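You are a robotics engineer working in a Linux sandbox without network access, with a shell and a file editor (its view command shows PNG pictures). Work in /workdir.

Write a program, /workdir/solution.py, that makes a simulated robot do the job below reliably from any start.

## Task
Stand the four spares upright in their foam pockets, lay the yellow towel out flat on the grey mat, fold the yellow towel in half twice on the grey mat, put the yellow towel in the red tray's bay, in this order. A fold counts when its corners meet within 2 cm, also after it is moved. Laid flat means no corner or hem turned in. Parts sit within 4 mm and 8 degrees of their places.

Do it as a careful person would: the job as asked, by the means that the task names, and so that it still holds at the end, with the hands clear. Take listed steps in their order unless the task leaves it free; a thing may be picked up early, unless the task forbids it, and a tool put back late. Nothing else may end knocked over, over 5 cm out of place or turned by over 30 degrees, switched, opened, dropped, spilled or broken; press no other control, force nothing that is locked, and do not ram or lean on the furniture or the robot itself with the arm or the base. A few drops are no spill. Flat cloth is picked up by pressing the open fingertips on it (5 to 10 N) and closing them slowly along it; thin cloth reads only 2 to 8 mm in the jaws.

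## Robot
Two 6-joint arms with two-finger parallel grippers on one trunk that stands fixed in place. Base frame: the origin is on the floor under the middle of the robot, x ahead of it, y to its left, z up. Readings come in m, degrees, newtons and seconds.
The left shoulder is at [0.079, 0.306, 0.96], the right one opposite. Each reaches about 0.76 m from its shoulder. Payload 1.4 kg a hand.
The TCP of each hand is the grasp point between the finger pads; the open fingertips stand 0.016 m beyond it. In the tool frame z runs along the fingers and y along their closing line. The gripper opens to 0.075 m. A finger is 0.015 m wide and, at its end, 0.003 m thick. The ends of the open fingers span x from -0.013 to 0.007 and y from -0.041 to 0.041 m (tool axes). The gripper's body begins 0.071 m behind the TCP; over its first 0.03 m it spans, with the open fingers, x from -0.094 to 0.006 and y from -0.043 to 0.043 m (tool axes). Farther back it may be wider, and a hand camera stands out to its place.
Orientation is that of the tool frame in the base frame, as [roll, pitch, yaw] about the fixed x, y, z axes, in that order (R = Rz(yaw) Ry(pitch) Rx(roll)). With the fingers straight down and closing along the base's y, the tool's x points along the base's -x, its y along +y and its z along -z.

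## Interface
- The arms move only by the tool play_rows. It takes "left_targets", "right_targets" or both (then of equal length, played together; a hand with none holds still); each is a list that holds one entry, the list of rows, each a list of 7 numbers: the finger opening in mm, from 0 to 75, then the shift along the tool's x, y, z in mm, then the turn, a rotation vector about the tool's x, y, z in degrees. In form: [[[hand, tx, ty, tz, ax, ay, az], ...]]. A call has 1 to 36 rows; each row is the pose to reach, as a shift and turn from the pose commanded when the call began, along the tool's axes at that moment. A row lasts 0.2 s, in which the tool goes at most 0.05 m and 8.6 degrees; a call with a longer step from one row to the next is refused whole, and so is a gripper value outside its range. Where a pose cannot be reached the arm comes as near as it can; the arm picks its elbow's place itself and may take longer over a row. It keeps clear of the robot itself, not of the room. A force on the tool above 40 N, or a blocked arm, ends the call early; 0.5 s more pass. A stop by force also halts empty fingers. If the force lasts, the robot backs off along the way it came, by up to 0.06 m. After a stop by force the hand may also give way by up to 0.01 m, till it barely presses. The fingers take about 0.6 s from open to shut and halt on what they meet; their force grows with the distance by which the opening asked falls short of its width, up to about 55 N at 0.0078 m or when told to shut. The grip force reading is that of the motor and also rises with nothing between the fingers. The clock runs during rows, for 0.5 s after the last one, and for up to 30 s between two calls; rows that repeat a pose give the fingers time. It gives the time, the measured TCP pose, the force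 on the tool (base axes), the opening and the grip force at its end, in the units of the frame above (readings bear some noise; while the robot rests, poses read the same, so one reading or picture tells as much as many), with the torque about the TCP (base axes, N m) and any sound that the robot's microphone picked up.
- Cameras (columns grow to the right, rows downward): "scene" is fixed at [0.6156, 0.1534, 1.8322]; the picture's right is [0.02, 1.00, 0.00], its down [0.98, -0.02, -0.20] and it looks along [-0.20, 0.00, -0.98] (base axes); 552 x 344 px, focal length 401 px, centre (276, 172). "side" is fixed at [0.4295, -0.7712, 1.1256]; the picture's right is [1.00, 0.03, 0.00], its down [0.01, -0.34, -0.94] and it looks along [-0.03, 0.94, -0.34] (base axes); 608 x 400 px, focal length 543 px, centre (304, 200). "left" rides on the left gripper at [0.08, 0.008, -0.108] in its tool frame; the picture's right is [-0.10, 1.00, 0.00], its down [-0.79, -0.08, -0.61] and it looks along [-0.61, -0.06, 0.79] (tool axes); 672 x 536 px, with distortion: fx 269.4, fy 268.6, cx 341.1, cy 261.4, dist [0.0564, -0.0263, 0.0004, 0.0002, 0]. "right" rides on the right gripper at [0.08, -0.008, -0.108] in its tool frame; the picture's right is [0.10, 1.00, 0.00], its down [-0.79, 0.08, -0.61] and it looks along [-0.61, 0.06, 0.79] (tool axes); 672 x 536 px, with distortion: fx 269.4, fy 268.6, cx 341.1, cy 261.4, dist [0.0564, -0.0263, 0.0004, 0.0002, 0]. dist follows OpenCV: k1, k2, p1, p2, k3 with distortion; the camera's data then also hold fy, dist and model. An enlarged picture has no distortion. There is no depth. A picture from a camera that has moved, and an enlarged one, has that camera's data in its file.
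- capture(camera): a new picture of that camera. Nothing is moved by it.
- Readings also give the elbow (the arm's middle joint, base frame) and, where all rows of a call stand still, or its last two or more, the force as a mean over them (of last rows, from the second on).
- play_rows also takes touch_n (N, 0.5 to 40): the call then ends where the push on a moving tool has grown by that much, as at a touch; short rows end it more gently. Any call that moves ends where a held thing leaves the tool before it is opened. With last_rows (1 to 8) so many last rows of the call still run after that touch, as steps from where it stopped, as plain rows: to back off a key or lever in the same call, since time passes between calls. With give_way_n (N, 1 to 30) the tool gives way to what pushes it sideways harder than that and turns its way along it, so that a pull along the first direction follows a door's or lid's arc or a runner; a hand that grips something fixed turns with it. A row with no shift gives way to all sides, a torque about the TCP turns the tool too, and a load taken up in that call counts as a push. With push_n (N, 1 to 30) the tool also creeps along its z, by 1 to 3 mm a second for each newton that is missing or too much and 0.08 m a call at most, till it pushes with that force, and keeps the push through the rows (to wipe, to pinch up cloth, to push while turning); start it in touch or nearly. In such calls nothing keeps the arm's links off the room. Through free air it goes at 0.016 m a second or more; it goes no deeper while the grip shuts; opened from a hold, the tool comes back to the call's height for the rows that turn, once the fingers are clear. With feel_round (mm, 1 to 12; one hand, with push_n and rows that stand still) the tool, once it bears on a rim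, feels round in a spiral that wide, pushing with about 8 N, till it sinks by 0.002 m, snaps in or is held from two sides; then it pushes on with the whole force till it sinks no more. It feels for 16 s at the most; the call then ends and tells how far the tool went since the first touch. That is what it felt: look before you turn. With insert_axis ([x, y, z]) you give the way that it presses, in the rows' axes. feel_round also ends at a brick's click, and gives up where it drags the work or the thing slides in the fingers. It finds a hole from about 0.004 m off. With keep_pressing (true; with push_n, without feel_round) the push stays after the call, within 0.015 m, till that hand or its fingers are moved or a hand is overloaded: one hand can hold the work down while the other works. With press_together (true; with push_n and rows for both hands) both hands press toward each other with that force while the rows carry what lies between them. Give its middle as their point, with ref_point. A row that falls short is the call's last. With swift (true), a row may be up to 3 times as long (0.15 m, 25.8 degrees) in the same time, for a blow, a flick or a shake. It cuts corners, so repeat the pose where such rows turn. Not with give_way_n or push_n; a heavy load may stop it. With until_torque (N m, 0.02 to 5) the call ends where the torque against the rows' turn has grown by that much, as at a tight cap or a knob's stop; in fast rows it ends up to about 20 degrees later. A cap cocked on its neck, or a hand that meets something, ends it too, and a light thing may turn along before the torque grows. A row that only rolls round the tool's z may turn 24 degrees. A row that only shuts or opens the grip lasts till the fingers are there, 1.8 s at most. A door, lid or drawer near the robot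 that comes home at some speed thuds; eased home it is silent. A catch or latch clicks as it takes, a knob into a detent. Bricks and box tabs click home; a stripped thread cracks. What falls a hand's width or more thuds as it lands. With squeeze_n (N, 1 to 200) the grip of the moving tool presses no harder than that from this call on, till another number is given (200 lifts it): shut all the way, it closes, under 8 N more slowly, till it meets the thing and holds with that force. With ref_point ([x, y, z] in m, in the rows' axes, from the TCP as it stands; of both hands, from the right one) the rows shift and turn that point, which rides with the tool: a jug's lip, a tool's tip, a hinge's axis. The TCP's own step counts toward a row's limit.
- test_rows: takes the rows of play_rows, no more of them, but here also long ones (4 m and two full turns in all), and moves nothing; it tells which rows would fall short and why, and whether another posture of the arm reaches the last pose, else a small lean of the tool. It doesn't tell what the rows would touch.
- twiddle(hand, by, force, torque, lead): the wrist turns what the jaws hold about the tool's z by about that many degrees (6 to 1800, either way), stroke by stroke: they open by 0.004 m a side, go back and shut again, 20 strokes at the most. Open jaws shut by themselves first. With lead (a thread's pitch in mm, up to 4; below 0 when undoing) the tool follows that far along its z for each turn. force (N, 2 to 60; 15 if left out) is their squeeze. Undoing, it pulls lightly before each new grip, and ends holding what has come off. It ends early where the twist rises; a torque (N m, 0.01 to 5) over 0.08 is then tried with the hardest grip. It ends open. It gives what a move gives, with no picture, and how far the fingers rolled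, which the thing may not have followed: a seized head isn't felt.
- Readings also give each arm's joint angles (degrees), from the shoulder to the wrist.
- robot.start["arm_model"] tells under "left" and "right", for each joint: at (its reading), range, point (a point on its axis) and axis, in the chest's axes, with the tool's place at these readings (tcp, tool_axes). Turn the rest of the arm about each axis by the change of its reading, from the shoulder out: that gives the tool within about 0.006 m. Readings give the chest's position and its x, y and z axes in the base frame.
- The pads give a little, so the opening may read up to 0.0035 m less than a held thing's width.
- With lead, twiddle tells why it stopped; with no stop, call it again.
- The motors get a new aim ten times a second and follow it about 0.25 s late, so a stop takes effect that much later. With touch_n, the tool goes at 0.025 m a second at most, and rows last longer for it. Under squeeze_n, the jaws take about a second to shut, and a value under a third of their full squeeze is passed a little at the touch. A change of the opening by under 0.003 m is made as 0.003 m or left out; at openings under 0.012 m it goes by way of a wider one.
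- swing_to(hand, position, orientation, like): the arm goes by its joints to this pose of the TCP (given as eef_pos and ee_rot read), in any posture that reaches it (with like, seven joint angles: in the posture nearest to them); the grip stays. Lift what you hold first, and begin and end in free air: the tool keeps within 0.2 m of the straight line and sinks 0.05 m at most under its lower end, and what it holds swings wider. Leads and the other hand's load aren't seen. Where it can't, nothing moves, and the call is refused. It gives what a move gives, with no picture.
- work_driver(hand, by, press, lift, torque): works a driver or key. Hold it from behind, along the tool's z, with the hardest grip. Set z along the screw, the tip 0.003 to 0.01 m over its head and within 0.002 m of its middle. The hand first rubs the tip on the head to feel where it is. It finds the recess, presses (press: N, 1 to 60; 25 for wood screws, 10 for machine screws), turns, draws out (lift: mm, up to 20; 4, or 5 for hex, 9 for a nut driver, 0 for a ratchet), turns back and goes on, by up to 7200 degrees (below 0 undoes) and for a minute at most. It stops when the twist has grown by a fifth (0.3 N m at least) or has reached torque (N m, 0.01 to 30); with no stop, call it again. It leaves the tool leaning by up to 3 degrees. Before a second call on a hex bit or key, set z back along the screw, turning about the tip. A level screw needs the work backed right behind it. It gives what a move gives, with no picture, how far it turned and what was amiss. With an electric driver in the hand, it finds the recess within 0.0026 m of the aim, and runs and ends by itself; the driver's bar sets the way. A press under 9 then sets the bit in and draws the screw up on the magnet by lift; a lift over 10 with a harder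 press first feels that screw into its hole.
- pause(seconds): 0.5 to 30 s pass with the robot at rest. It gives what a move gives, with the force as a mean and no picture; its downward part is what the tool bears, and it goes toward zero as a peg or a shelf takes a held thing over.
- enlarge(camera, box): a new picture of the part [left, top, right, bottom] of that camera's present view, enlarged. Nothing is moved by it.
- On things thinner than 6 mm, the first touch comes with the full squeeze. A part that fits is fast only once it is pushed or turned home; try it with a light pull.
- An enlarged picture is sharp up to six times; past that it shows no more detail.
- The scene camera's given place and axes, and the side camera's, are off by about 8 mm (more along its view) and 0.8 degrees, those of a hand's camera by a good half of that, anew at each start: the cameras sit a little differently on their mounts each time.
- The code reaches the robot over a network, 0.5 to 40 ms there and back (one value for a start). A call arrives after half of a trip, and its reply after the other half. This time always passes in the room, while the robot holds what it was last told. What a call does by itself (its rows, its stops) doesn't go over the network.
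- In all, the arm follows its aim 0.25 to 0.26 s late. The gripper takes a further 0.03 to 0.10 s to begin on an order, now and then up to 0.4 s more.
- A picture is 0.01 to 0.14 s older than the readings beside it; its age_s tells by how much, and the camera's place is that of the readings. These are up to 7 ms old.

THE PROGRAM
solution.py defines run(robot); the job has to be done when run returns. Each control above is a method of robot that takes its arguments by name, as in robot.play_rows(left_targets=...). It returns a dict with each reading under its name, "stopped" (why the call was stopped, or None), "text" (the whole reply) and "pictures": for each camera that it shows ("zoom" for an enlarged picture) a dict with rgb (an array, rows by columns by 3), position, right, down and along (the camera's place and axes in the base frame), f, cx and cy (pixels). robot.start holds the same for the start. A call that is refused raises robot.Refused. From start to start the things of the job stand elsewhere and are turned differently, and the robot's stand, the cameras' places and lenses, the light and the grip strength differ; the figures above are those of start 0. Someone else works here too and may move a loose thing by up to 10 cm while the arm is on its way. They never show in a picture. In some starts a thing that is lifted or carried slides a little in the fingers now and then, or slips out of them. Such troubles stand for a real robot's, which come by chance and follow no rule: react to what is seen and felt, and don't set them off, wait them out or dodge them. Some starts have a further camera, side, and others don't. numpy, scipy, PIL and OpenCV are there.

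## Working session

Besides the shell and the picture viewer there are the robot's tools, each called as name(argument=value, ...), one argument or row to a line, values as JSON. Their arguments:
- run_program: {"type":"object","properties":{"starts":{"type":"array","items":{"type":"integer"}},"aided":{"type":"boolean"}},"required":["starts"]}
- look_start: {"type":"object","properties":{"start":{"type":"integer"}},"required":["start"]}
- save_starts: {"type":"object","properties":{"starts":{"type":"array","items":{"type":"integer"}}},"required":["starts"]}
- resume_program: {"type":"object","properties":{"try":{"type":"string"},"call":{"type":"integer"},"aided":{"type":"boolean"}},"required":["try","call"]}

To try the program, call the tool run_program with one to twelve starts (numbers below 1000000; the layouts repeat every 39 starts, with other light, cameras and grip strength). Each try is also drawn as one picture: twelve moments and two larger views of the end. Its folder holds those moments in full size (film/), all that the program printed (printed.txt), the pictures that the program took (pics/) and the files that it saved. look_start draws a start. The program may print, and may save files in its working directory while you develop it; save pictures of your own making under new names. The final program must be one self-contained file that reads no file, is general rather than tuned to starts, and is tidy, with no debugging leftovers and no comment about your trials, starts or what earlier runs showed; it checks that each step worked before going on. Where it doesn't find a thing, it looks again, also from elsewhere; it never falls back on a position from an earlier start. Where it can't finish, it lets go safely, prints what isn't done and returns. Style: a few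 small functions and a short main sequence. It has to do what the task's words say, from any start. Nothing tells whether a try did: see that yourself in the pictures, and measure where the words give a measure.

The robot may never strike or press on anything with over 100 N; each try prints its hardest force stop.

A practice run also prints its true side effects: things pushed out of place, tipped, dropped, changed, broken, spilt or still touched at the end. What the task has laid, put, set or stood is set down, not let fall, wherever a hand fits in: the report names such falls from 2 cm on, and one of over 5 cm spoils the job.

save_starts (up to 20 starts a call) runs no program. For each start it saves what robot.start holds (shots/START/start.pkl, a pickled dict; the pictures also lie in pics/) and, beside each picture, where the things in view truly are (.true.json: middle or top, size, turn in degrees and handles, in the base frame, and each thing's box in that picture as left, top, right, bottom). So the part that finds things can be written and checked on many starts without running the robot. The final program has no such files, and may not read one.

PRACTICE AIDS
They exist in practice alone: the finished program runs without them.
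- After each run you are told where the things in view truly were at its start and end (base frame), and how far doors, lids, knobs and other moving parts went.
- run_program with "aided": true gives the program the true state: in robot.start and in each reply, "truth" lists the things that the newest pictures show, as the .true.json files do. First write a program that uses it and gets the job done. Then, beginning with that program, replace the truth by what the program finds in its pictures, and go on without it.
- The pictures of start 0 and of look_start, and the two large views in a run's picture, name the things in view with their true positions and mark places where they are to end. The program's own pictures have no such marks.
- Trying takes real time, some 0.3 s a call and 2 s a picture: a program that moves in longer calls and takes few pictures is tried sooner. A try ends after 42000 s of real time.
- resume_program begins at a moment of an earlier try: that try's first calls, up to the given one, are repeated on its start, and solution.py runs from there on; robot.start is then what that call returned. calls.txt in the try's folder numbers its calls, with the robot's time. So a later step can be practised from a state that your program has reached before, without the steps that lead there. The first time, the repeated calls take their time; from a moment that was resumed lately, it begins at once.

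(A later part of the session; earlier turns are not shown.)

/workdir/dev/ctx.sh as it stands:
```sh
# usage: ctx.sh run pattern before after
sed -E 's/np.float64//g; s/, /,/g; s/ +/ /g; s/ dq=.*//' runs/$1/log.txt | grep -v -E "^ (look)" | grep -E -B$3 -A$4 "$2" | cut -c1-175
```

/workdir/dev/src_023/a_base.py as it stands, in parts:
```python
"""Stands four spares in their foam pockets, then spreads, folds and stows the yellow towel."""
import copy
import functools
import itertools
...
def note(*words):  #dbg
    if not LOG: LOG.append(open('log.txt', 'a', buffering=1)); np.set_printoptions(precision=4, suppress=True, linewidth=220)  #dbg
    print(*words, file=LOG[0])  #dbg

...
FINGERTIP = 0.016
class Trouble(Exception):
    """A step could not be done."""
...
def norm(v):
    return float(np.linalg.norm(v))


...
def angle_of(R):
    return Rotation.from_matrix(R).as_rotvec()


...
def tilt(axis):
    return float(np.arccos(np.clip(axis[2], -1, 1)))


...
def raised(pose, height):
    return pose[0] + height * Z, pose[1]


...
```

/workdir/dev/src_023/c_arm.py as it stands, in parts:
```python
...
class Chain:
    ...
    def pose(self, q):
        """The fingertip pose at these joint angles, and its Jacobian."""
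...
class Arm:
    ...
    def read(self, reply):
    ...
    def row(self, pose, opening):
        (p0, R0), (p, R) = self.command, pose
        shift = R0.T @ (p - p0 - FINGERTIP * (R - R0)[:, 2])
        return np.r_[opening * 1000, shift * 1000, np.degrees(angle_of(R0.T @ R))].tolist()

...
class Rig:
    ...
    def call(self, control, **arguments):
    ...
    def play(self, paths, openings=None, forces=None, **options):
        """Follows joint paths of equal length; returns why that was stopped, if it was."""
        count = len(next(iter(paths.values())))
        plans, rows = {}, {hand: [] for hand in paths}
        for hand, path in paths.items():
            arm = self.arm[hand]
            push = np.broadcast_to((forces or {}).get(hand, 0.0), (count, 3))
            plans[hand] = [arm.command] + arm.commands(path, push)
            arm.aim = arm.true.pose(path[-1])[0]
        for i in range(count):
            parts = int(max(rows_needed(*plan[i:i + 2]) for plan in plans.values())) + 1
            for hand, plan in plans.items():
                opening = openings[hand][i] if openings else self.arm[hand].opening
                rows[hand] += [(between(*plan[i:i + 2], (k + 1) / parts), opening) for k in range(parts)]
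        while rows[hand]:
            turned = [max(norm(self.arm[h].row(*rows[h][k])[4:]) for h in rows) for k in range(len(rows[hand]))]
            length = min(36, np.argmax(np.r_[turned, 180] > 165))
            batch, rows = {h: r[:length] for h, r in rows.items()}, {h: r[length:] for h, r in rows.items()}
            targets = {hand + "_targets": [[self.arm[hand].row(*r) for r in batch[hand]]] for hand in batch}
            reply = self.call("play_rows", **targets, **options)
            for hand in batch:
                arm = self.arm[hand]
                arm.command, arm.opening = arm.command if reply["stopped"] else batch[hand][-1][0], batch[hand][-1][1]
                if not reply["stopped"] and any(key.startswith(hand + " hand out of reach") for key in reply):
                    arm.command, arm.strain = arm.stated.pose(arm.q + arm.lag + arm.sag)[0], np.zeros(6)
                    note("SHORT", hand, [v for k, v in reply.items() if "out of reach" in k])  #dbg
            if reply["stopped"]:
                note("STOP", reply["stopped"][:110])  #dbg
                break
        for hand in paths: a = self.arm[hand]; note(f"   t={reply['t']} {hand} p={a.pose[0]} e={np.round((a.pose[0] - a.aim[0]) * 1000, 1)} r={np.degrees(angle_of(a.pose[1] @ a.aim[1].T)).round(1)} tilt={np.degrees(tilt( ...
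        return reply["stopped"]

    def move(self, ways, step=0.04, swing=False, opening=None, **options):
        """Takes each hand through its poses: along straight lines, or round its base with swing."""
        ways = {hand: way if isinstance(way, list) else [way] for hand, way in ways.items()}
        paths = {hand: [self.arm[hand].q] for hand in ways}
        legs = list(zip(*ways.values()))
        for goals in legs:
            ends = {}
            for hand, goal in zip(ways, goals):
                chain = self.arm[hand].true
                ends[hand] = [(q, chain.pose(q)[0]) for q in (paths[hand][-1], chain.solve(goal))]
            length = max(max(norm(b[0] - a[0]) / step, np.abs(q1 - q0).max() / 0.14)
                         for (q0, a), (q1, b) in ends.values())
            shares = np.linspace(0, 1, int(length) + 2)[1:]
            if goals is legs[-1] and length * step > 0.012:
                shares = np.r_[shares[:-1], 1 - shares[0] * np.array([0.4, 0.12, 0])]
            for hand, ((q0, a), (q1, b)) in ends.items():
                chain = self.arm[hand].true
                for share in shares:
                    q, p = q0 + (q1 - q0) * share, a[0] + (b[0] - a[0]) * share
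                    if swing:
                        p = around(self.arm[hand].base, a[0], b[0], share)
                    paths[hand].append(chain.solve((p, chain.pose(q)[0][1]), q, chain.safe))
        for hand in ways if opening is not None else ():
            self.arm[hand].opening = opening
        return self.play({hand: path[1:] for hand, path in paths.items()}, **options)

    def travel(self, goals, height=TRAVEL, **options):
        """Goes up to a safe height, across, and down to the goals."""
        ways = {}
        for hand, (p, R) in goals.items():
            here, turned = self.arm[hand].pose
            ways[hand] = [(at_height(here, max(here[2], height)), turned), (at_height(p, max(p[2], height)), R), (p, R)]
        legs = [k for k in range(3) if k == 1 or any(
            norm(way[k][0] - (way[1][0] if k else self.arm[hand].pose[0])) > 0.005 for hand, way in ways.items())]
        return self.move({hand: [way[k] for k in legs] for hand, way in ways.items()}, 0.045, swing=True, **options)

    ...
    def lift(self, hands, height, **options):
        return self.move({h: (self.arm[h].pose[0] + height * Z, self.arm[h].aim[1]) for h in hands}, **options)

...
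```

View /workdir/v/a.png

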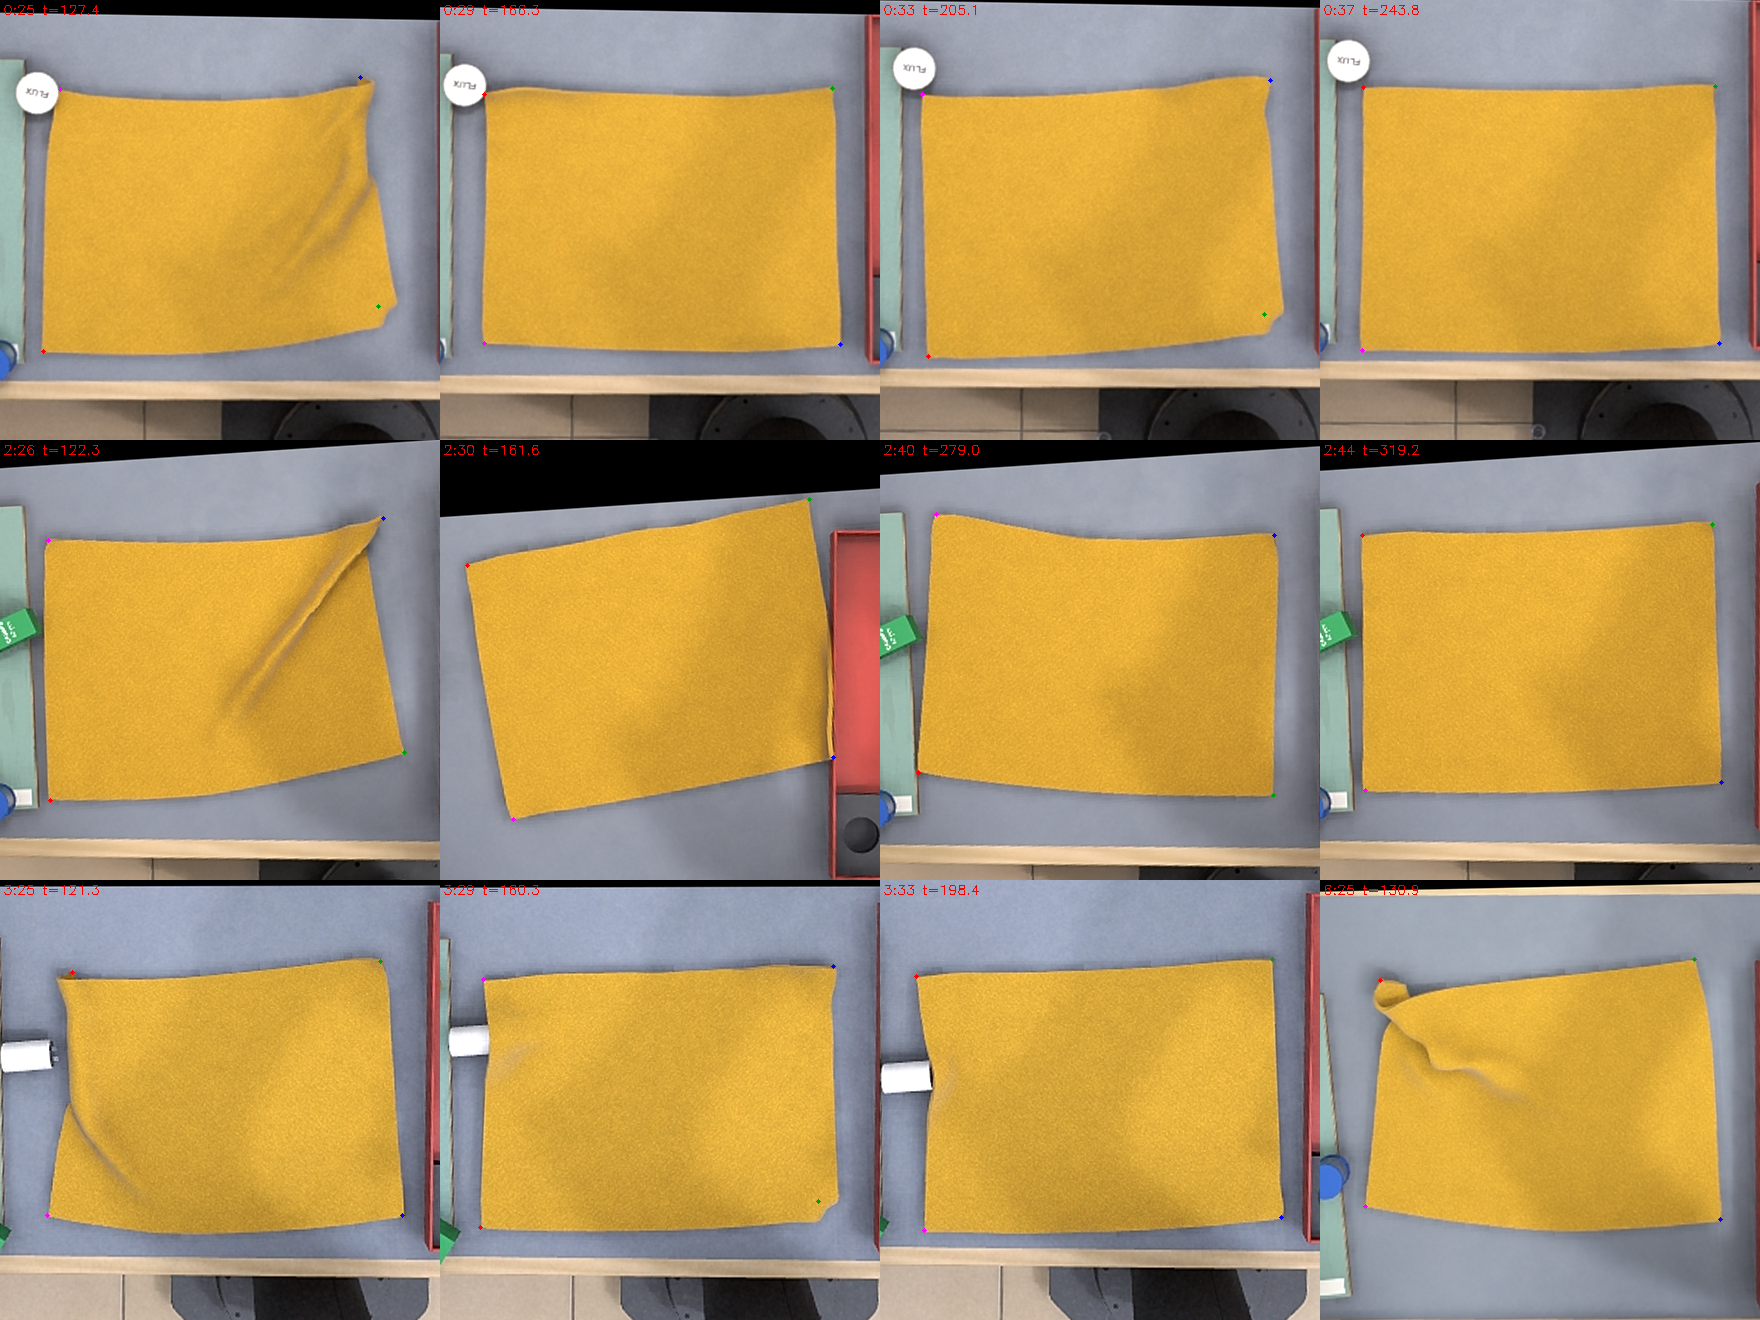

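```bash
cd /workdir; sed -E 's/np.float64//g; s/, /,/g; s/ +/ /g' runs/024_start5/log.txt | grep -v -E "^ (look|view)" | awk '/SHORT/&&!f{f=1; print prev2; print prev} {prev2=prev; prev=$0} f{print; n++} n>42{exit}' | cut -c1-260; grep -n -i "force\|stop" runs/024_start5/calls.txt | head; head -5 runs/024_start5/calls.txt
```

```text
trail 0.46 0.254 0.9
pinch right [-102,18,0] [ 0.9847 -0.1743 0. ] 0.42 False 0.03 pitch 24 lean 4
SHORT right ['row 18 (row 18: the arm would meet the other arm; short by 0.046 m and 8.0 degrees)']
 t=159.0 right p=[0.3443 0.1506 0.9199] e=[ -7.2 -46.4 120.1] r=[ 1.5 -0.4 -8.1] tilt=26 F=[-2.7 -6.7 -2.4] w=0.0413 g=0.0 dq=[ -1.4 -18.8 7.7 9.3 2.5 6.2]
 hem 7.0 0.36
 t=161.4 right p=[0.3525 0.1988 0.7767] e=[ 1. 1.8 11.9] r=[ 0.6 -0.3 0.2] tilt=25 F=[-3.9 -7. 0.4] w=0.0413 g=0.0 dq=[-0. -1.1 -0.4 0.9 -0.1 -0.2]
 t=162.6 right p=[0.3513 0.1967 0.7657] e=[-0.2 -0.4 1. ] r=[-0.3 -0.2 0.5] tilt=24 F=[0.9 0. 0.8] w=0.0413 g=0.0 dq=[ 0.1 0.1 -0.5 0.6 0.1 -0.5]
 t=164.3 right p=[0.3505 0.1978 0.7461] e=[-1. 0.7 6.3] r=[ 0.2 0.1 -0. ] tilt=25 F=[-0.8 -0.9 3.2] w=0.0413 g=0.1 dq=[ 0.1 -0.7 -0. 0.6 -0.1 0.1]
 t=167.9 right p=[0.3604 0.1968 0.7429] e=[ 8.9 -0.3 4.7] r=[ 0.1 -2. -0.2] tilt=25 F=[-0.6 -0.1 12.6] w=0.0053 g=12.0 dq=[-0.2 -0.5 0.2 -0.7 1.6 -0.7]
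 grip 168.7 [(0.0053,11.8)] None
 t=170.4 right p=[0.3724 0.1941 0.7761] e=[ 0.2 -0.6 3.1] r=[-0.1 -0.1 0.4] tilt=24 F=[-5.1 -7.2 -0.3] w=0.0046 g=6.6 dq=[-0. -0.2 -0.3 0.6 0. -0.4]
 held [(0.0046,6.6)]
SHORT right ['row 4 (row 4: the arm would meet the other arm; short by 0.026 m and 1.0 degrees)']
 t=171.9 left p=[0.5813 0.329 0.8835] e=[ 301.3 4.9 -146.5] r=[ 9.3 -2.9 -57.7] tilt=12 F=[8. 0.5 1. ] w=0.0024 g=56.7 dq=[ 8.7 67.9 -62.8 -8.9 0.3 -49.8]
 t=171.9 right p=[0.379 0.1944 0.8352] e=[ 99. 123.7 -194.8] r=[11.8 2.2 -9.6] tilt=26 F=[-1.1 -1.2 -1.9] w=0.0046 g=7.6 dq=[ -5.7 31.5 -9.8 -31.2 -5.7 6.3]
SHORT left ['row 1 (row 1: the arm would meet the other arm; short by 0.041 m and 7.0 degrees)']
 t=172.7 left p=[0.582 0.3264 0.8845] e=[ 302. -8.7 -145.4] r=[ 9.3 -2.9 -58.3] tilt=12 F=[ 1.6 0.4 -0.3] w=0.0024 g=57.0 dq=[ 11.5 67.2 -62.3 -9. 0.5 -47.7]
 t=172.7 right p=[0.3782 0.1933 0.8351] e=[ 98.3 133.6 -194.9] r=[12.5 1.9 -9.6] tilt=25 F=[ 1.7 2.7 -1.7] w=0.0046 g=6.6 dq=[ -5.1 33.5 -13. -30.7 -5.7 6.9]
stretch 0.275 0.248 [(106.0),(180.0)]
 grip 173.6 [(0.0304,0.0)] None
 t=179.4 left p=[0.1332 0.5284 0.9658] e=[ 20.7 14.8 -14.2] r=[ 1.1 -2.4 -2.7] tilt=3 F=[-0.7 -3.1 -2. ] w=0.0304 g=0.1 dq=[ 2.4 2.5 0.4 -4.6 -2.1 -0.2]
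SHORT right ['row 1 (row 1: the arm is stretched; short by 0.024 m and 1.0 degrees)']
 t=180.3 right p=[0.3913 0.2123 0.853 ] e=[ 43.9 -29.9 -357.8] r=[-51.5 -12.5 31.6] tilt=30 F=[-0.9 -0.9 1. ] w=0.0046 g=6.8 dq=[ -2.6 38.4 -17.5 22.9 -3.7 -49.1]
SHORT right ['row 11 (row 11: the arm is stretched; short by 0.007 m and 3.0 degrees)']
 t=183.1 right p=[0.4068 0.1809 1.1352] e=[-173.2 213.4 249.3] r=[34.2 -9. 3.8] tilt=57 F=[-1.7 -2.9 -1.4] w=0.0046 g=6.6 dq=[ 24.8 -14.1 -17.8 1.4 -1.2 27.9]
TOWEL 34 183.1 box [67. 35.] at [ -4. 147.] yaw -37.1 area 0.015 TRUE [[9,0,4],[-62,15,36],[-90,56,355],[-41,43,254]] open 0.12 d01,12,23,30,02,13=[73,50,51,66,114,35]
trail 0.46 0.1 3.7
 t=186.8 right p=[0.3455 0.2412 1.1217] e=[-1.9 -0.9 1.8] r=[ 0.2 1.2 -0.9] tilt=59 F=[-2.4 -4.5 -5.4] w=0.0028 g=57.3 dq=[ 0.1 0.5 -1.7 1.5 0.2 1.5]
 t=191.6 right p=[ 0.5662 -0.0309 0.7925] e=[-13.7 1.6 -2.5] r=[ 0.9 1.3 -1. ] tilt=20 F=[-6.4 -2.1 0.1] w=0.0028 g=56.5 dq=[ 0.4 -4.6 9.4 -4.2 -0.8 1.8]
TOWEL 35 191.6 box [148. 319.] at [ 36. -62.] yaw 38.2 area 0.328 TRUE [[-15,53,3],[-76,45,14],[66,-159,28],[14,-154,5]] open 0.35 d01,12,23,30,02,13=[61,249,52,209,227,219]
trail 0.37 0.323 1.2
pinch left [-11,98,0] [ 0.0805 -0.9968 0. ] 0.0 False 0.03 pitch 0 lean 4
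 t=195.8 left p=[0.4494 0.2693 0.7926] e=[15.8 -0.8 -3.9] r=[ 0.9 -2.2 -3.2] tilt=4 F=[ 0.3 -1.1 1.6] w=0.0413 g=0.1 dq=[ 0.8 1.7 -2.3 -1.3 0.9 -2.5]
 hem -1.0 0.52
 t=197.3 left p=[0.4484 0.2726 0.7553] e=[14.8 2.6 -6.2] r=[ 0.8 -1.6 -2.4] tilt=4 F=[ 0. -1.1 1.2] w=0.0413 g=0.1 dq=[ 0.2 2.2 -2.7 -0.9 0.8 -2.2]
 t=198.4 left p=[0.448 0.2753 0.755 ] e=[14.4 5.2 -6.5] r=[ 0.9 -1.7 -2.1] tilt=4 F=[ 3.5 -0.6 -1.1] w=0.0413 g=0.2 dq=[-0.2 2. -2.4 -1.2 0.9 -2.2]
 t=200.2 left p=[0.45 0.2759 0.7406] e=[16.4 5.8 4.1] r=[ 0.8 -1.7 -2.1] tilt=4 F=[0.1 1.3 7.6] w=0.0413 g=0.1 dq=[-0.2 1. -3.5 1. 0.8 -2.4]
 t=213.8 left p=[0.4514 0.2661 0.7406] e=[17.7 -4. 5.6] r=[-1.2 -2.7 -2. ] tilt=6 F=[-0.5 -0.4 11. ] w=0.0053 g=9.9 dq=[ 0.2 0.2 -2.4 -0.4 -1.2 -1.8]
 grip 214.5 [(0.0053,9.6)] None
 t=216.8 left p=[0.4723 0.2592 0.7709] e=[19.9 5. 0.3] r=[ 1.6 -3.7 -2.4] tilt=5 F=[-0.3 1.3 -0.9] w=0.0032 g=56.7 dq=[ 0.2 0.6 -1.8 -2.2 1.7 -2.3]
 held [(0.0032,56.7)]
 t=221.0 left p=[0.2878 0.3453 1.0258] e=[ 7.8 4.3 -4.1] r=[ 1.5 -4.4 -2.1] tilt=13 F=[ 1.9 -0.3 -0.6] w=0.0028 g=56.5 dq=[ 0. -3.1 3.6 -5.2 0.5 -2.2]
 t=221.0 right p=[0.2738 0.0554 1.0348] e=[-6.2 1.6 4.8] r=[0.7 0.7 0. ] tilt=14 F=[-3.4 -5.4 -4.6] w=0.0028 g=57.6 dq=[ 0.4 -0.3 -0.5 0.7 -0.8 0.6]
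 t=222.2 left p=[0.2909 0.3555 1.0194] e=[ 10.8 3.4 -10.5] r=[ 1. -2.3 -1.9] tilt=10 F=[-2.2 -1.9 -2.1] w=0.0028 g=57.0 dq=[ 0.2 -0.7 3.1 -4.9 0.4 -1.8]
 t=222.2 right p=[0.2748 0.0457 1.0287] e=[-5.2 3. -1.3] r=[ 0.4 0.9 -0.4] tilt=13 F=[3.2 5.6 3.1] w=0.0028 g=57.0 dq=[ 0.4 -0.2 0.7 -0.3 -0.8 1. ]
1 4.4 s play_rows
2 4.5 s capture
3 11.1 s play_rows
4 11.1 s capture
5 11.2 s capture
```

```bash
cd /workdir; sed -E 's/np.float64//g; s/, /,/g; s/ +/ /g' runs/024_start5/log.txt | grep -v -E "^ (look|view)" | grep -B14 -A6 -E "^STOP" | cut -c1-230 | head -60; grep -h "SHORT" runs/02*/log.txt runs/018*/log.txt | sed -E 's/row [0-9]+//g' | cut -c1-120 | sort | uniq -c | sort -rn | head -20
```

```text
 t=269.6 left p=[0.514 0.4019 0.8881] e=[126. 73.9 91.6] r=[ 3.3 0.2 -35.1] tilt=2 F=[-6.5 -0.6 -2.6] w=0.0409 g=0.0 dq=[ -1.6 34.5 -82.3 48.6 1.8 -36.8]
 hem -25.0 0.0
TROUBLE 269.6 the towel is not where it was seen
 t=273.1 left p=[0.1081 0.5133 0.9905] e=[-4.4 -0.4 10.5] r=[0.1 0.6 0.5] tilt=1 F=[-0.5 -3.6 -1.6] w=0.0409 g=0.0 dq=[-0.6 -0.1 -2.3 2.4 0.6 -0.1]
 t=273.1 right p=[ 0.2695 -0.3582 0.9945] e=[-3.1 -1.7 14.5] r=[-1.8 -1.6 -0.3] tilt=2 F=[-0.8 1. 0.8] w=0.0157 g=0.1 dq=[ 0.4 -2.2 -1.7 1.9 1.4 0.7]
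TOWEL 43 273.1 box [194. 434.] at [24. 14.] yaw -3.3 area 0.565 TRUE [[73,227,13],[-66,154,3],[25,-206,3],[-43,-120,4]] open 0.58 d01,12,23,30,02,13=[157,371,110,366,435,275]
flat? [0.1939 0.4341] -3.3 0.565 0.0898 [0.7,0.9,1.0,1.1] -0.0912 [ 0.031 -0.0012 0.003 ]
STEP spread_towel 273.1
pinch right [19,-190,0] [0.8973 0.4414 0. ] 0.15 False 0.024 pitch 0 lean 5
 t=279.5 right p=[ 0.4715 -0.0136 0.8024] e=[ 3.1 -7.6 5.9] r=[-2. -1.5 0.3] tilt=6 F=[0. 1.1 1.7] w=0.0347 g=0.1 dq=[ 0. -0.8 0.6 0.4 2.4 -0.5]
 hem -0.5 0.51
 t=280.9 right p=[ 0.4776 -0.0164 0.7703] e=[ 9.2 -10.4 8.8] r=[-1.4 -1.9 -0.5] tilt=6 F=[0.4 0. 1.5] w=0.0347 g=0.0 dq=[-0.8 -1.1 0.4 0.1 2.3 -0.5]
 t=282.1 right p=[ 0.4774 -0.0157 0.7696] e=[ 9. -9.7 8.1] r=[-1.4 -2. -0.7] tilt=6 F=[-4.4 -4.9 1. ] w=0.0347 g=0.0 dq=[-0.7 -0.9 0.4 0. 2.3 -0.1]
 t=284.2 right p=[ 0.4789 -0.0151 0.7672] e=[10.4 -9.1 30.7] r=[-2.2 -3.2 -0.8] tilt=8 F=[-3.6 -2.9 9. ] w=0.0347 g=0.0 dq=[-0.2 -3. -0.6 2.8 3.8 0.3]
STOP stopped in row 11 (right hand): the force on the tool passed its limit at 124 N (the readings are from after t
 t=287.0 right p=[ 0.4707 -0.0128 0.7396] e=[ 2.2 -6.8 4.6] r=[-2.4 -1.3 0.3] tilt=6 F=[1.1 2.4 4.1] w=0.0143 g=0.1 dq=[ 0.2 -0.3 0.1 0.9 2.6 -0.3]
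 grip 288.2 [(0.0021,57.1)] None
 t=289.7 right p=[ 0.4823 -0.0115 0.7716] e=[-1.2 -2. -0.5] r=[-0.4 0.4 0.1] tilt=4 F=[-1.5 -0.7 -1.6] w=0.0021 g=56.9 dq=[-0.1 0.1 -0.1 0.6 0.1 -0.2]
 held [(0.0021,56.9)]
 t=295.1 right p=[0.3515 0.2444 1.219 ] e=[4.1 2.1 8.2] r=[ 0.4 -0.7 0. ] tilt=74 F=[-1. -2.9 -3.2] w=0.0018 g=57.2 dq=[ -0.2 5.8 -12.3 5.8 -0.1 -0.5]
 t=300.1 right p=[ 0.5785 -0.0339 0.886 ] e=[-1.4 -1.4 0. ] r=[ 0.1 0.2 -0.2] tilt=27 F=[-8.5 -4.2 -1.9] w=0.0018 g=56.6 dq=[-0.1 -0.9 1.7 -0.7 -0.1 0.1]
      1 SHORT right [' (: the arm would meet the other arm; short by 0.046 m and 8.0 degrees)']
      1 SHORT right [' (: the arm would meet the other arm; short by 0.026 m and 1.0 degrees)']
      1 SHORT right [' (: the arm would meet the other arm; short by 0.025 m and 2.0 degrees)']
      1 SHORT right [' (: the arm would meet the other arm; short by 0.006 m and 0.0 degrees)']
      1 SHORT right [' (: the arm is stretched; short by 0.024 m and 1.0 degrees)']
      1 SHORT right [' (: the arm is stretched; short by 0.007 m and 3.0 degrees)']
      1 SHORT right [' (: joint 4 at its end (1 is at the shoulder); short by 0.01 m and 1.0 degrees)']
      1 SHORT left [' (: the arm would meet the other arm; short by 0.041 m and 7.0 degrees)']
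      1 SHORT left [' (: the arm would meet the other arm; short by 0.04 m and 7.0 degrees)']
      1 SHORT left [' (: joint 4 at its end (1 is at the shoulder); short by 0.045 m and 5.0 degrees)']
      1 SHORT left [' (: joint 4 at its end (1 is at the shoulder); short by 0.014 m and 4.0 degrees)']
      1 SHORT left [' (: joint 4 at its end (1 is at the shoulder); short by 0.004 m and 0.0 degrees)']
      1 SHORT left [" (: the arm can't take that pose from this posture; short by 0.02 m and 3.0 degrees)"]
```

```bash
cd /workdir; grep -h "^STOP" runs/01[5-9]*/log.txt runs/02*/log.txt | sed -E 's/row [0-9]+//; s/[0-9]+ N/N/' | cut -c1-120 | sort | uniq -c | sort -rn | head; cat dev/fake.py; python - <<'E'
import re
p='/workdir/src/c_arm.py'; s=open(p).read()
old=s[s.index("        while rows[hand]:"):s.index("    def move(self, ways")]
new='''        while rows[hand]:
            turned = [max(norm(self.arm[h].row(*rows[h][k])[4:]) for h in rows) for k in range(len(rows[hand]))]
            length = min(36, np.argmax(np.r_[turned, 180] > 165))
            self.send({h: r[:length] for h, r in rows.items()}, **options)
            rows = {h: r[length:] for h, r in rows.items()}
        for hand in paths: a = self.arm[hand]; note(f"   t={self.t} {hand} p={a.pose[0]} e={np.round((a.pose[0] - a.aim[0]) * 1000, 1)} r={np.degrees(angle_of(a.pose[1] @ a.aim[1].T)).round(1)} tilt={np.degrees(tilt(-a.pose[1][:, 2])):.0f} F={a.force} w={a.width} g={a.squeeze} dq={np.degrees(a.q - paths[hand][-1]).round(1)}")  #dbg

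    def send(self, rows, **options):
        """Plays one call of poses with openings, and makes sure that it ran to its end."""
        targets = {hand + "_targets": [[self.arm[hand].row(*row) for row in rows[hand]]] for hand in rows}
        reply = self.call("play_rows", **targets, **options)
        short = any("out of reach" in key for key in reply)
        for hand, (*_, (pose, opening)) in rows.items():
            self.arm[hand].opening = opening
            if short:
                self.regain(hand)
            elif not reply["stopped"]:
                self.arm[hand].command = pose
        if short or reply["stopped"]:
            note("SHORT" if short else "STOP", self.t, reply["stopped"], [v for k, v in reply.items() if "out of reach" in k])  #dbg
            raise Trouble("a move was stopped" if reply["stopped"] else "an arm cannot go there")

    def regain(self, hand):
        """Commands a hand to where it is, since a call that fell short leaves its last command unknown."""
        arm = self.arm[hand]
        p, R = arm.command = raised(arm.reading, 0.004)
        arm.strain, angles = np.zeros(6), Rotation.from_matrix(R).as_euler("xyz", degrees=True)
        with contextlib.suppress(self.robot.Refused):
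            self.call("swing_to", hand=hand, position=(p - FINGERTIP * R[:, 2]).tolist(), orientation=angles.tolist(),
                      like=arm.angles)

'''
s=s.replace(old,new)
s=s.replace('"""Follows joint paths of equal length; returns why that was stopped, if it was."""','"""Follows joint paths of equal length."""')
s=s.replace("        return self.play({hand: path[1:]","        self.play({hand: path[1:]").replace("        return self.move({hand: [way[k]","        self.move({hand: [way[k]").replace("        return self.move({h: (self.arm[h].pose[0] + height","        self.move({h: (self.arm[h].pose[0] + height")
open(p,'w').write(s)
p='/workdir/src/a_base.py'; s=open(p).read(); s=s.replace("import copy\n","import contextlib\nimport copy\n"); open(p,'w').write(s)
E
```

```text
      5 STOP stopped in  (right hand): the held thing left the tool; the commanded pose is now the measured one
      2 STOP stopped in  (left hand): the held thing left the tool; the commanded pose is now the measured one
      1 STOP stopped in  (right hand): the force on the tool passed its limit at N (the readings are from after th
      1 STOP stopped in  (right hand): the force on the tool passed its limit at N (the readings are from after t
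      1 STOP stopped in  (left hand): the arm was blocked (forearm on something outside); the commanded pose is now t
exec(open('/workdir/dev/lib.py').read())
exec(open('/workdir/dev/aid.py').read()); LOOKS=False
VERB=[0]
def note(*a):
    if VERB[0] or not str(a[0]).startswith('   '): print(*a)
class Fake:
    def __init__(s,k):
        s.start=pickle.load(open(f'/workdir/shots/{k}/start.pkl','rb')); s.t=0; s.w={h:0.075 for h in HANDS}; s.rig=None; s.maxspan=1; s.pos={}
    def play_rows(s,**kw):
        r={'stopped':None}; n=0
        for h in HANDS:
            a=s.rig.arm[h]
            if h not in s.pos: s.pos[h]=[a.command,a.q.copy()]
            if h+'_targets' in kw:
                rows=np.array(kw[h+'_targets'][0]); n=len(rows); assert n<=36
                d=np.diff(np.vstack([np.zeros(7),rows]),axis=0); assert np.linalg.norm(d[:,1:4],axis=1).max()<50.01 and np.linalg.norm(d[:,4:],axis=1).max()<8.7*1.6,'step'
                (p,R),q=s.pos[h]; tcp=p-FINGERTIP*R[:,2]; row=rows[-1]; R2=R@turn(np.radians(row[4:])); pose=(tcp+R@row[1:4]/1000+FINGERTIP*R2[:,2],R2)
                qq=q
                for row in rows:
                    R3=R@turn(np.radians(row[4:])); qc=a.stated.solve((tcp+R@row[1:4]/1000+FINGERTIP*R3[:,2],R3),qq,a.stated.range); qq=qc
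                    q=np.clip(q,qc-a.sag-SLACK+BACKLASH,qc-a.sag+SLACK-BACKLASH)
                s.pos[h]=[pose,q]; s.w[h]=max(row[0]/1000,0.008)
            q=s.pos[h][1]; p,R=a.stated.pose(q)[0]; ang=np.zeros(7); ang[JOINTS]=np.degrees(q)
            r.update({h+'_eef_pos':p-FINGERTIP*R[:,2],h+'_ee_rot':Rotation.from_matrix(R).as_euler('xyz',degrees=True),h+'_joint angles':ang,h+'_grip_width':s.w[h],h+'_gripper_force':50,h+'_force':[0,0,0]})
        s.t+=0.2*n+0.5; r['t']=round(s.t,1); return r
def true_bench(k):
    T=truth(k); B=Bench.__new__(Bench); B.eye=None
    B.mat=Rect(T['grey mat']['top'],0,MAT_SIZE); B.tray=Rect(at_height(T['red call-out tray']['centre'],TRAY_RIM),0,TRAY_SIZE); B.board=Rect(at_height(T['narrow spares board']['centre'],BOARD_TOP),np.radians(T['narrow spares board']['yaw']+90),BOARD_SIZE)
    return B,T
class FV:
    classes=np.full((4,4),YELLOW)
    def project(s,p): return p
    def holds(s,p,m): return np.array([True])
def fake_rig(k):
    f=Fake(k); rig=Rig(f); f.rig=rig; rig.bench,rig.T=true_bench(k); rig.look=lambda h:None; rig.overview=lambda *a:FV(); rig.kept=0; rig.t=0
    move=rig.move
    def mv(ways,*a,**kw):
        r=move(ways,*a,**kw)
        for h,w in ways.items():
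            for g in (w if isinstance(w,list) else [w]):
                p,R=rig.arm[h].nearest(g)
                if norm(p-g[0])>0.003: print('  UNREACHED',h,g[0],round(norm(p-g[0]),3))
        return r
    rig.move=mv
    return rig
```

```bash
cd /workdir; for f in $(grep -l "^STOP" runs/01[5-9]*/log.txt runs/02*/log.txt); do echo "== $f"; sed -E 's/np.float64//g; s/, /,/g; s/ +/ /g; s/ dq=.*//' $f | grep -v -E "^ (look|view)" | grep -B3 -A2 -E "^STOP" | cut -c1-150; done | head -90
```

```text
== runs/015_start12/log.txt
 hold 1.68 [0. 0.3 0.3] [-0.2 0.9 -0.4] 0.0349
SPARE hold solder reel t=209.1 at [ 0.224 -0.106 0.84 ] tilt 0.9 seat [ 2.9 -0.1 80.7] False | true tilt 1 foot 0.822 err [ 1. -1.2 0.7]
 line 0.46 foam [0.4 0.2 0.5] off [ 2.8 -0.1 65.7] rot [ 0.9 -0.5 0.6]
STOP stopped in row 6 (right hand): the held thing left the tool; the commanded pose is now the measured one
 t=211.3 right p=[ 0.2179 -0.1063 0.8 ] e=[-1.6 -2.2 11.6] r=[-0. 0.3 -0.4] tilt=10 F=[ 1. -1.1 0.8] w=0.005 g=0.0
 grip 212.2 [(0.035,0.0)] None
== runs/015_start2/log.txt
SPARE survey solder reel t=302.4 at [0.276 0.101 0.755] tilt 12.6 seat [-46.4 128.8 -3.7] False | true tilt 0 foot 0.735 err [-2.7 0.4 3.3]
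SPARE survey capacitor t=302.4 at [ 0.529 -0.431 0.751] tilt 90.0 seat [ 207. -237.8 -16.3] False | true tilt 0 foot 0.739 err [ 124.8 -382.4 -16.3]
plan capacitor right lay price 0.49 tries 1 pick tilt 0 place tilt 0 open 0.020 [ 0.4535 -0.1663 0.754 ]
STOP stopped in row 17 (right hand): the force on the tool passed its limit at 40 N (the readings are from after th
 t=309.5 right p=[ 0.5119 -0.4518 0.9247] e=[-16.9 -18.5 132. ] r=[ -6.4 -5.9 -13.4] tilt=9 F=[-6.5 0.7 -1.4] w=0.0511 g=0.1
 find capacitor [ 0.5586 -0.4506 0.7519] 92 [(0,-0.51),(8,-0.67),(18,-0.55),(90,-0.24),(90,-0.25),(92,-0.21),(85,-0.31),(180,-0.34)]
== runs/015_start5/log.txt
SPARE survey solder reel t=331.1 at [ 0.29 -0.063 0.763] tilt 26.1 seat [3.6 0.8 4.2] False | true tilt 26 foot 0.738 err [-0.8 0.4 -0.8]
SPARE survey capacitor t=331.1 at [0.43 0.824 0.751] tilt 90.0 seat [ 143.4 1053.5 -16.5] False | true tilt 90 foot 0.732 err [169.4 465.7 0.5]
plan capacitor left lay price 1.05 tries 62 pick tilt 45 place tilt 45 open 0.020 [0.4739 0.3374 0.75 ]
STOP stopped in row 12 (left hand): the arm was blocked (forearm on something outside); the commanded pose is now t
 t=337.1 left p=[0.338 0.7091 0.9296] e=[ -83.8 -110. 136.2] r=[-16.9 11.6 9.2] tilt=27 F=[-1.8 -2.3 1. ] w=0.0493 g=0.0
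 find capacitor [0.4434 0.8378 0.7505] 90 [(0,0.43),(37,0.83),(58,0.84),(90,0.88),(90,0.6),(78,0.84),(102,0.55),(180,0.87)]
== runs/017_start1/log.txt
 hold 0.92 [ 1.4 -0.5 6.1] [ 1.3 -17. -0.2] 0.0287
SPARE hold capacitor t=277.0 at [0.58 0.465 0.78 ] tilt 16.2 seat [246.1 739.8 14.4] False | true tilt 0 foot 0.744 err [ 2.9 -1.4 11.3]
plan capacitor left stand price 0.00 tries 1 pick tilt 22 place tilt 6 open 0.021 [0.2939 0.1009 0.76 ]
STOP stopped in row 7 (left hand): the held thing left the tool; the commanded pose is now the measured one
 t=279.8 left p=[0.49 0.4313 0.8051] e=[193. 333.5 3. ] r=[ -5.3 -13.3 51.4] tilt=19 F=[1. 0.5 0.3] w=0.0 g=34.6
 grip 280.7 [(0.029,0.1)] None
== runs/017_start4/log.txt
 hold 1.83 [-0.2 -0.1 0.3] [-0.2 -0.2 -0.5] 0.0351
SPARE hold solder reel t=222.0 at [0.288 0.101 0.766] tilt 0.7 seat [-38.4 216.2 8. ] False | true tilt 1 foot 0.749 err [ 0.2 -3.3 -0. ]
plan solder reel right pocket price 0.00 tries 1 pick tilt 1 place tilt 1 open 0.021 [ 0.3263 -0.1153 0.758 ]
STOP stopped in row 11 (right hand): the held thing left the tool; the commanded pose is now the measured one
 t=225.5 right p=[ 0.3236 -0.0924 0.8076] e=[-1.1 26.6 31.5] r=[0.5 7.4 3.4] tilt=0 F=[0.4 0.3 0. ] w=0.0 g=0.1
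 grip 226.4 [(0.035,0.0)] None
--
 hold 1.39 [-0. 0.1 0.9] [0.1 0.5 0.4] 0.0287
SPARE hold capacitor t=271.3 at [0.292 0.1 0.777] tilt 0.9 seat [-27.8 376.9 11. ] False | true tilt 1 foot 0.752 err [ 0.8 -2.1 0. ]
plan capacitor right pocket price 0.00 tries 1 pick tilt 1 place tilt 0 open 0.021 [ 0.3202 -0.2767 0.766 ]
STOP stopped in row 5 (right hand): the held thing left the tool; the commanded pose is now the measured one
 t=274.1 right p=[0.2974 0.0541 0.8069] e=[-19.1 332.3 26.8] r=[ 6.2 -5.6 36. ] tilt=1 F=[ 0. 0.5 -0.1] w=0.0 g=31.1
 grip 275.1 [(0.029,0.1)] None
== runs/021_start16/log.txt
STEP stow 217.1
 t=222.3 right p=[0.3264 0.1522 0.8013] e=[-0.2 3. 4.3] r=[ 0.6 -0.4 0.1] tilt=9 F=[-2.4 -4. -0.3] w=0.0751 g=0.0
 t=224.3 right p=[0.3242 0.1461 0.7502] e=[-2.3 -3.1 3.2] r=[-0.8 0.5 0.7] tilt=7 F=[1.1 0. 4.9] w=0.0751 g=0.0
STOP stopped in row 9 (right hand): the held thing left the tool; the commanded pose is now the measured one
 t=227.3 right p=[0.3236 0.1464 0.7486] e=[-2.9 -2.7 3.6] r=[-0.8 0.3 -0.2] tilt=7 F=[-1.5 -1.4 4.9] w=0.0548 g=2.1
GLANCE closing 227.3 [[-120,-15,10],[-134,-19,10],[-134,-27,4],[-128,-17,2]] {}
== runs/024_start12/log.txt
 hem 0.5 0.49
 t=351.9 left p=[ 0.4033 -0.0409 0.7692] e=[-1.2 -1.7 1.4] r=[-0.1 -0.1 -0.1] tilt=34 F=[ 0.2 -0.9 2.2] w=0.0304 g=0.0
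 t=353.6 left p=[ 0.4024 -0.04 0.7442] e=[-2.1 -0.9 1.4] r=[ 0.1 -0. -0.3] tilt=34 F=[-1.6 0.8 4.5] w=0.0304 g=0.1
STOP stopped in row 10 (left hand): the held thing left the tool; the commanded pose is now the measured one
 t=356.5 left p=[ 0.4027 -0.0406 0.7448] e=[ -2.1 -13.3 1.6] r=[-1.7 -0.2 -0.1] tilt=39 F=[ 1.1 -3.2 3.1] w=0.0147 g=0.1
 grip 362.0 [(0.0077,11.6)] None
== runs/024_start14/log.txt
 t=184.0 left p=[0.2792 0.4319 1.0288] e=[-0.8 -2.4 -1.2] r=[-0.6 0.3 -0.2] tilt=6 F=[-3. -4.3 -3.4] w=0.0037 g=6.2
 t=184.0 right p=[0.281 0.0759 1.0296] e=[ 1. 11.2 -0.4] r=[ 2.3 -0.5 0.5] tilt=16 F=[2.4 6.8 2.5] w=0.0033 g=5.8
stretch 0.37 0.356 [(113.0),(180.0)]
STOP stopped in row 20 (right hand): the held thing left the tool; the commanded pose is now the measured one
 t=189.3 left p=[0.5553 0.427 0.7503] e=[0.3 1. 7.3] r=[-0.5 -0.3 -0. ] tilt=4 F=[ 0.5 -0.6 -0.1] w=0.0037 g=5.6
 t=189.3 right p=[0.5593 0.0731 0.7512] e=[4.4 0.2 8.2] r=[ 0.8 -0.6 -0.2] tilt=25 F=[ 1.4 2.2 -0.3] w=0.0 g=41.4
== runs/024_start5/log.txt
 t=280.9 right p=[ 0.4776 -0.0164 0.7703] e=[ 9.2 -10.4 8.8] r=[-1.4 -1.9 -0.5] tilt=6 F=[0.4 0. 1.5] w=0.0347 g=0.0
 t=282.1 right p=[ 0.4774 -0.0157 0.7696] e=[ 9. -9.7 8.1] r=[-1.4 -2. -0.7] tilt=6 F=[-4.4 -4.9 1. ] w=0.0347 g=0.0
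 t=284.2 right p=[ 0.4789 -0.0151 0.7672] e=[10.4 -9.1 30.7] r=[-2.2 -3.2 -0.8] tilt=8 F=[-3.6 -2.9 9. ] w=0.0347 g=0.0
STOP stopped in row 11 (right hand): the force on the tool passed its limit at 124 N (the readings are from after t
 t=287.0 right p=[ 0.4707 -0.0128 0.7396] e=[ 2.2 -6.8 4.6] r=[-2.4 -1.3 0.3] tilt=6 F=[1.1 2.4 4.1] w=0.0143 g=0.1
 grip 288.2 [(0.0021,57.1)] None
```

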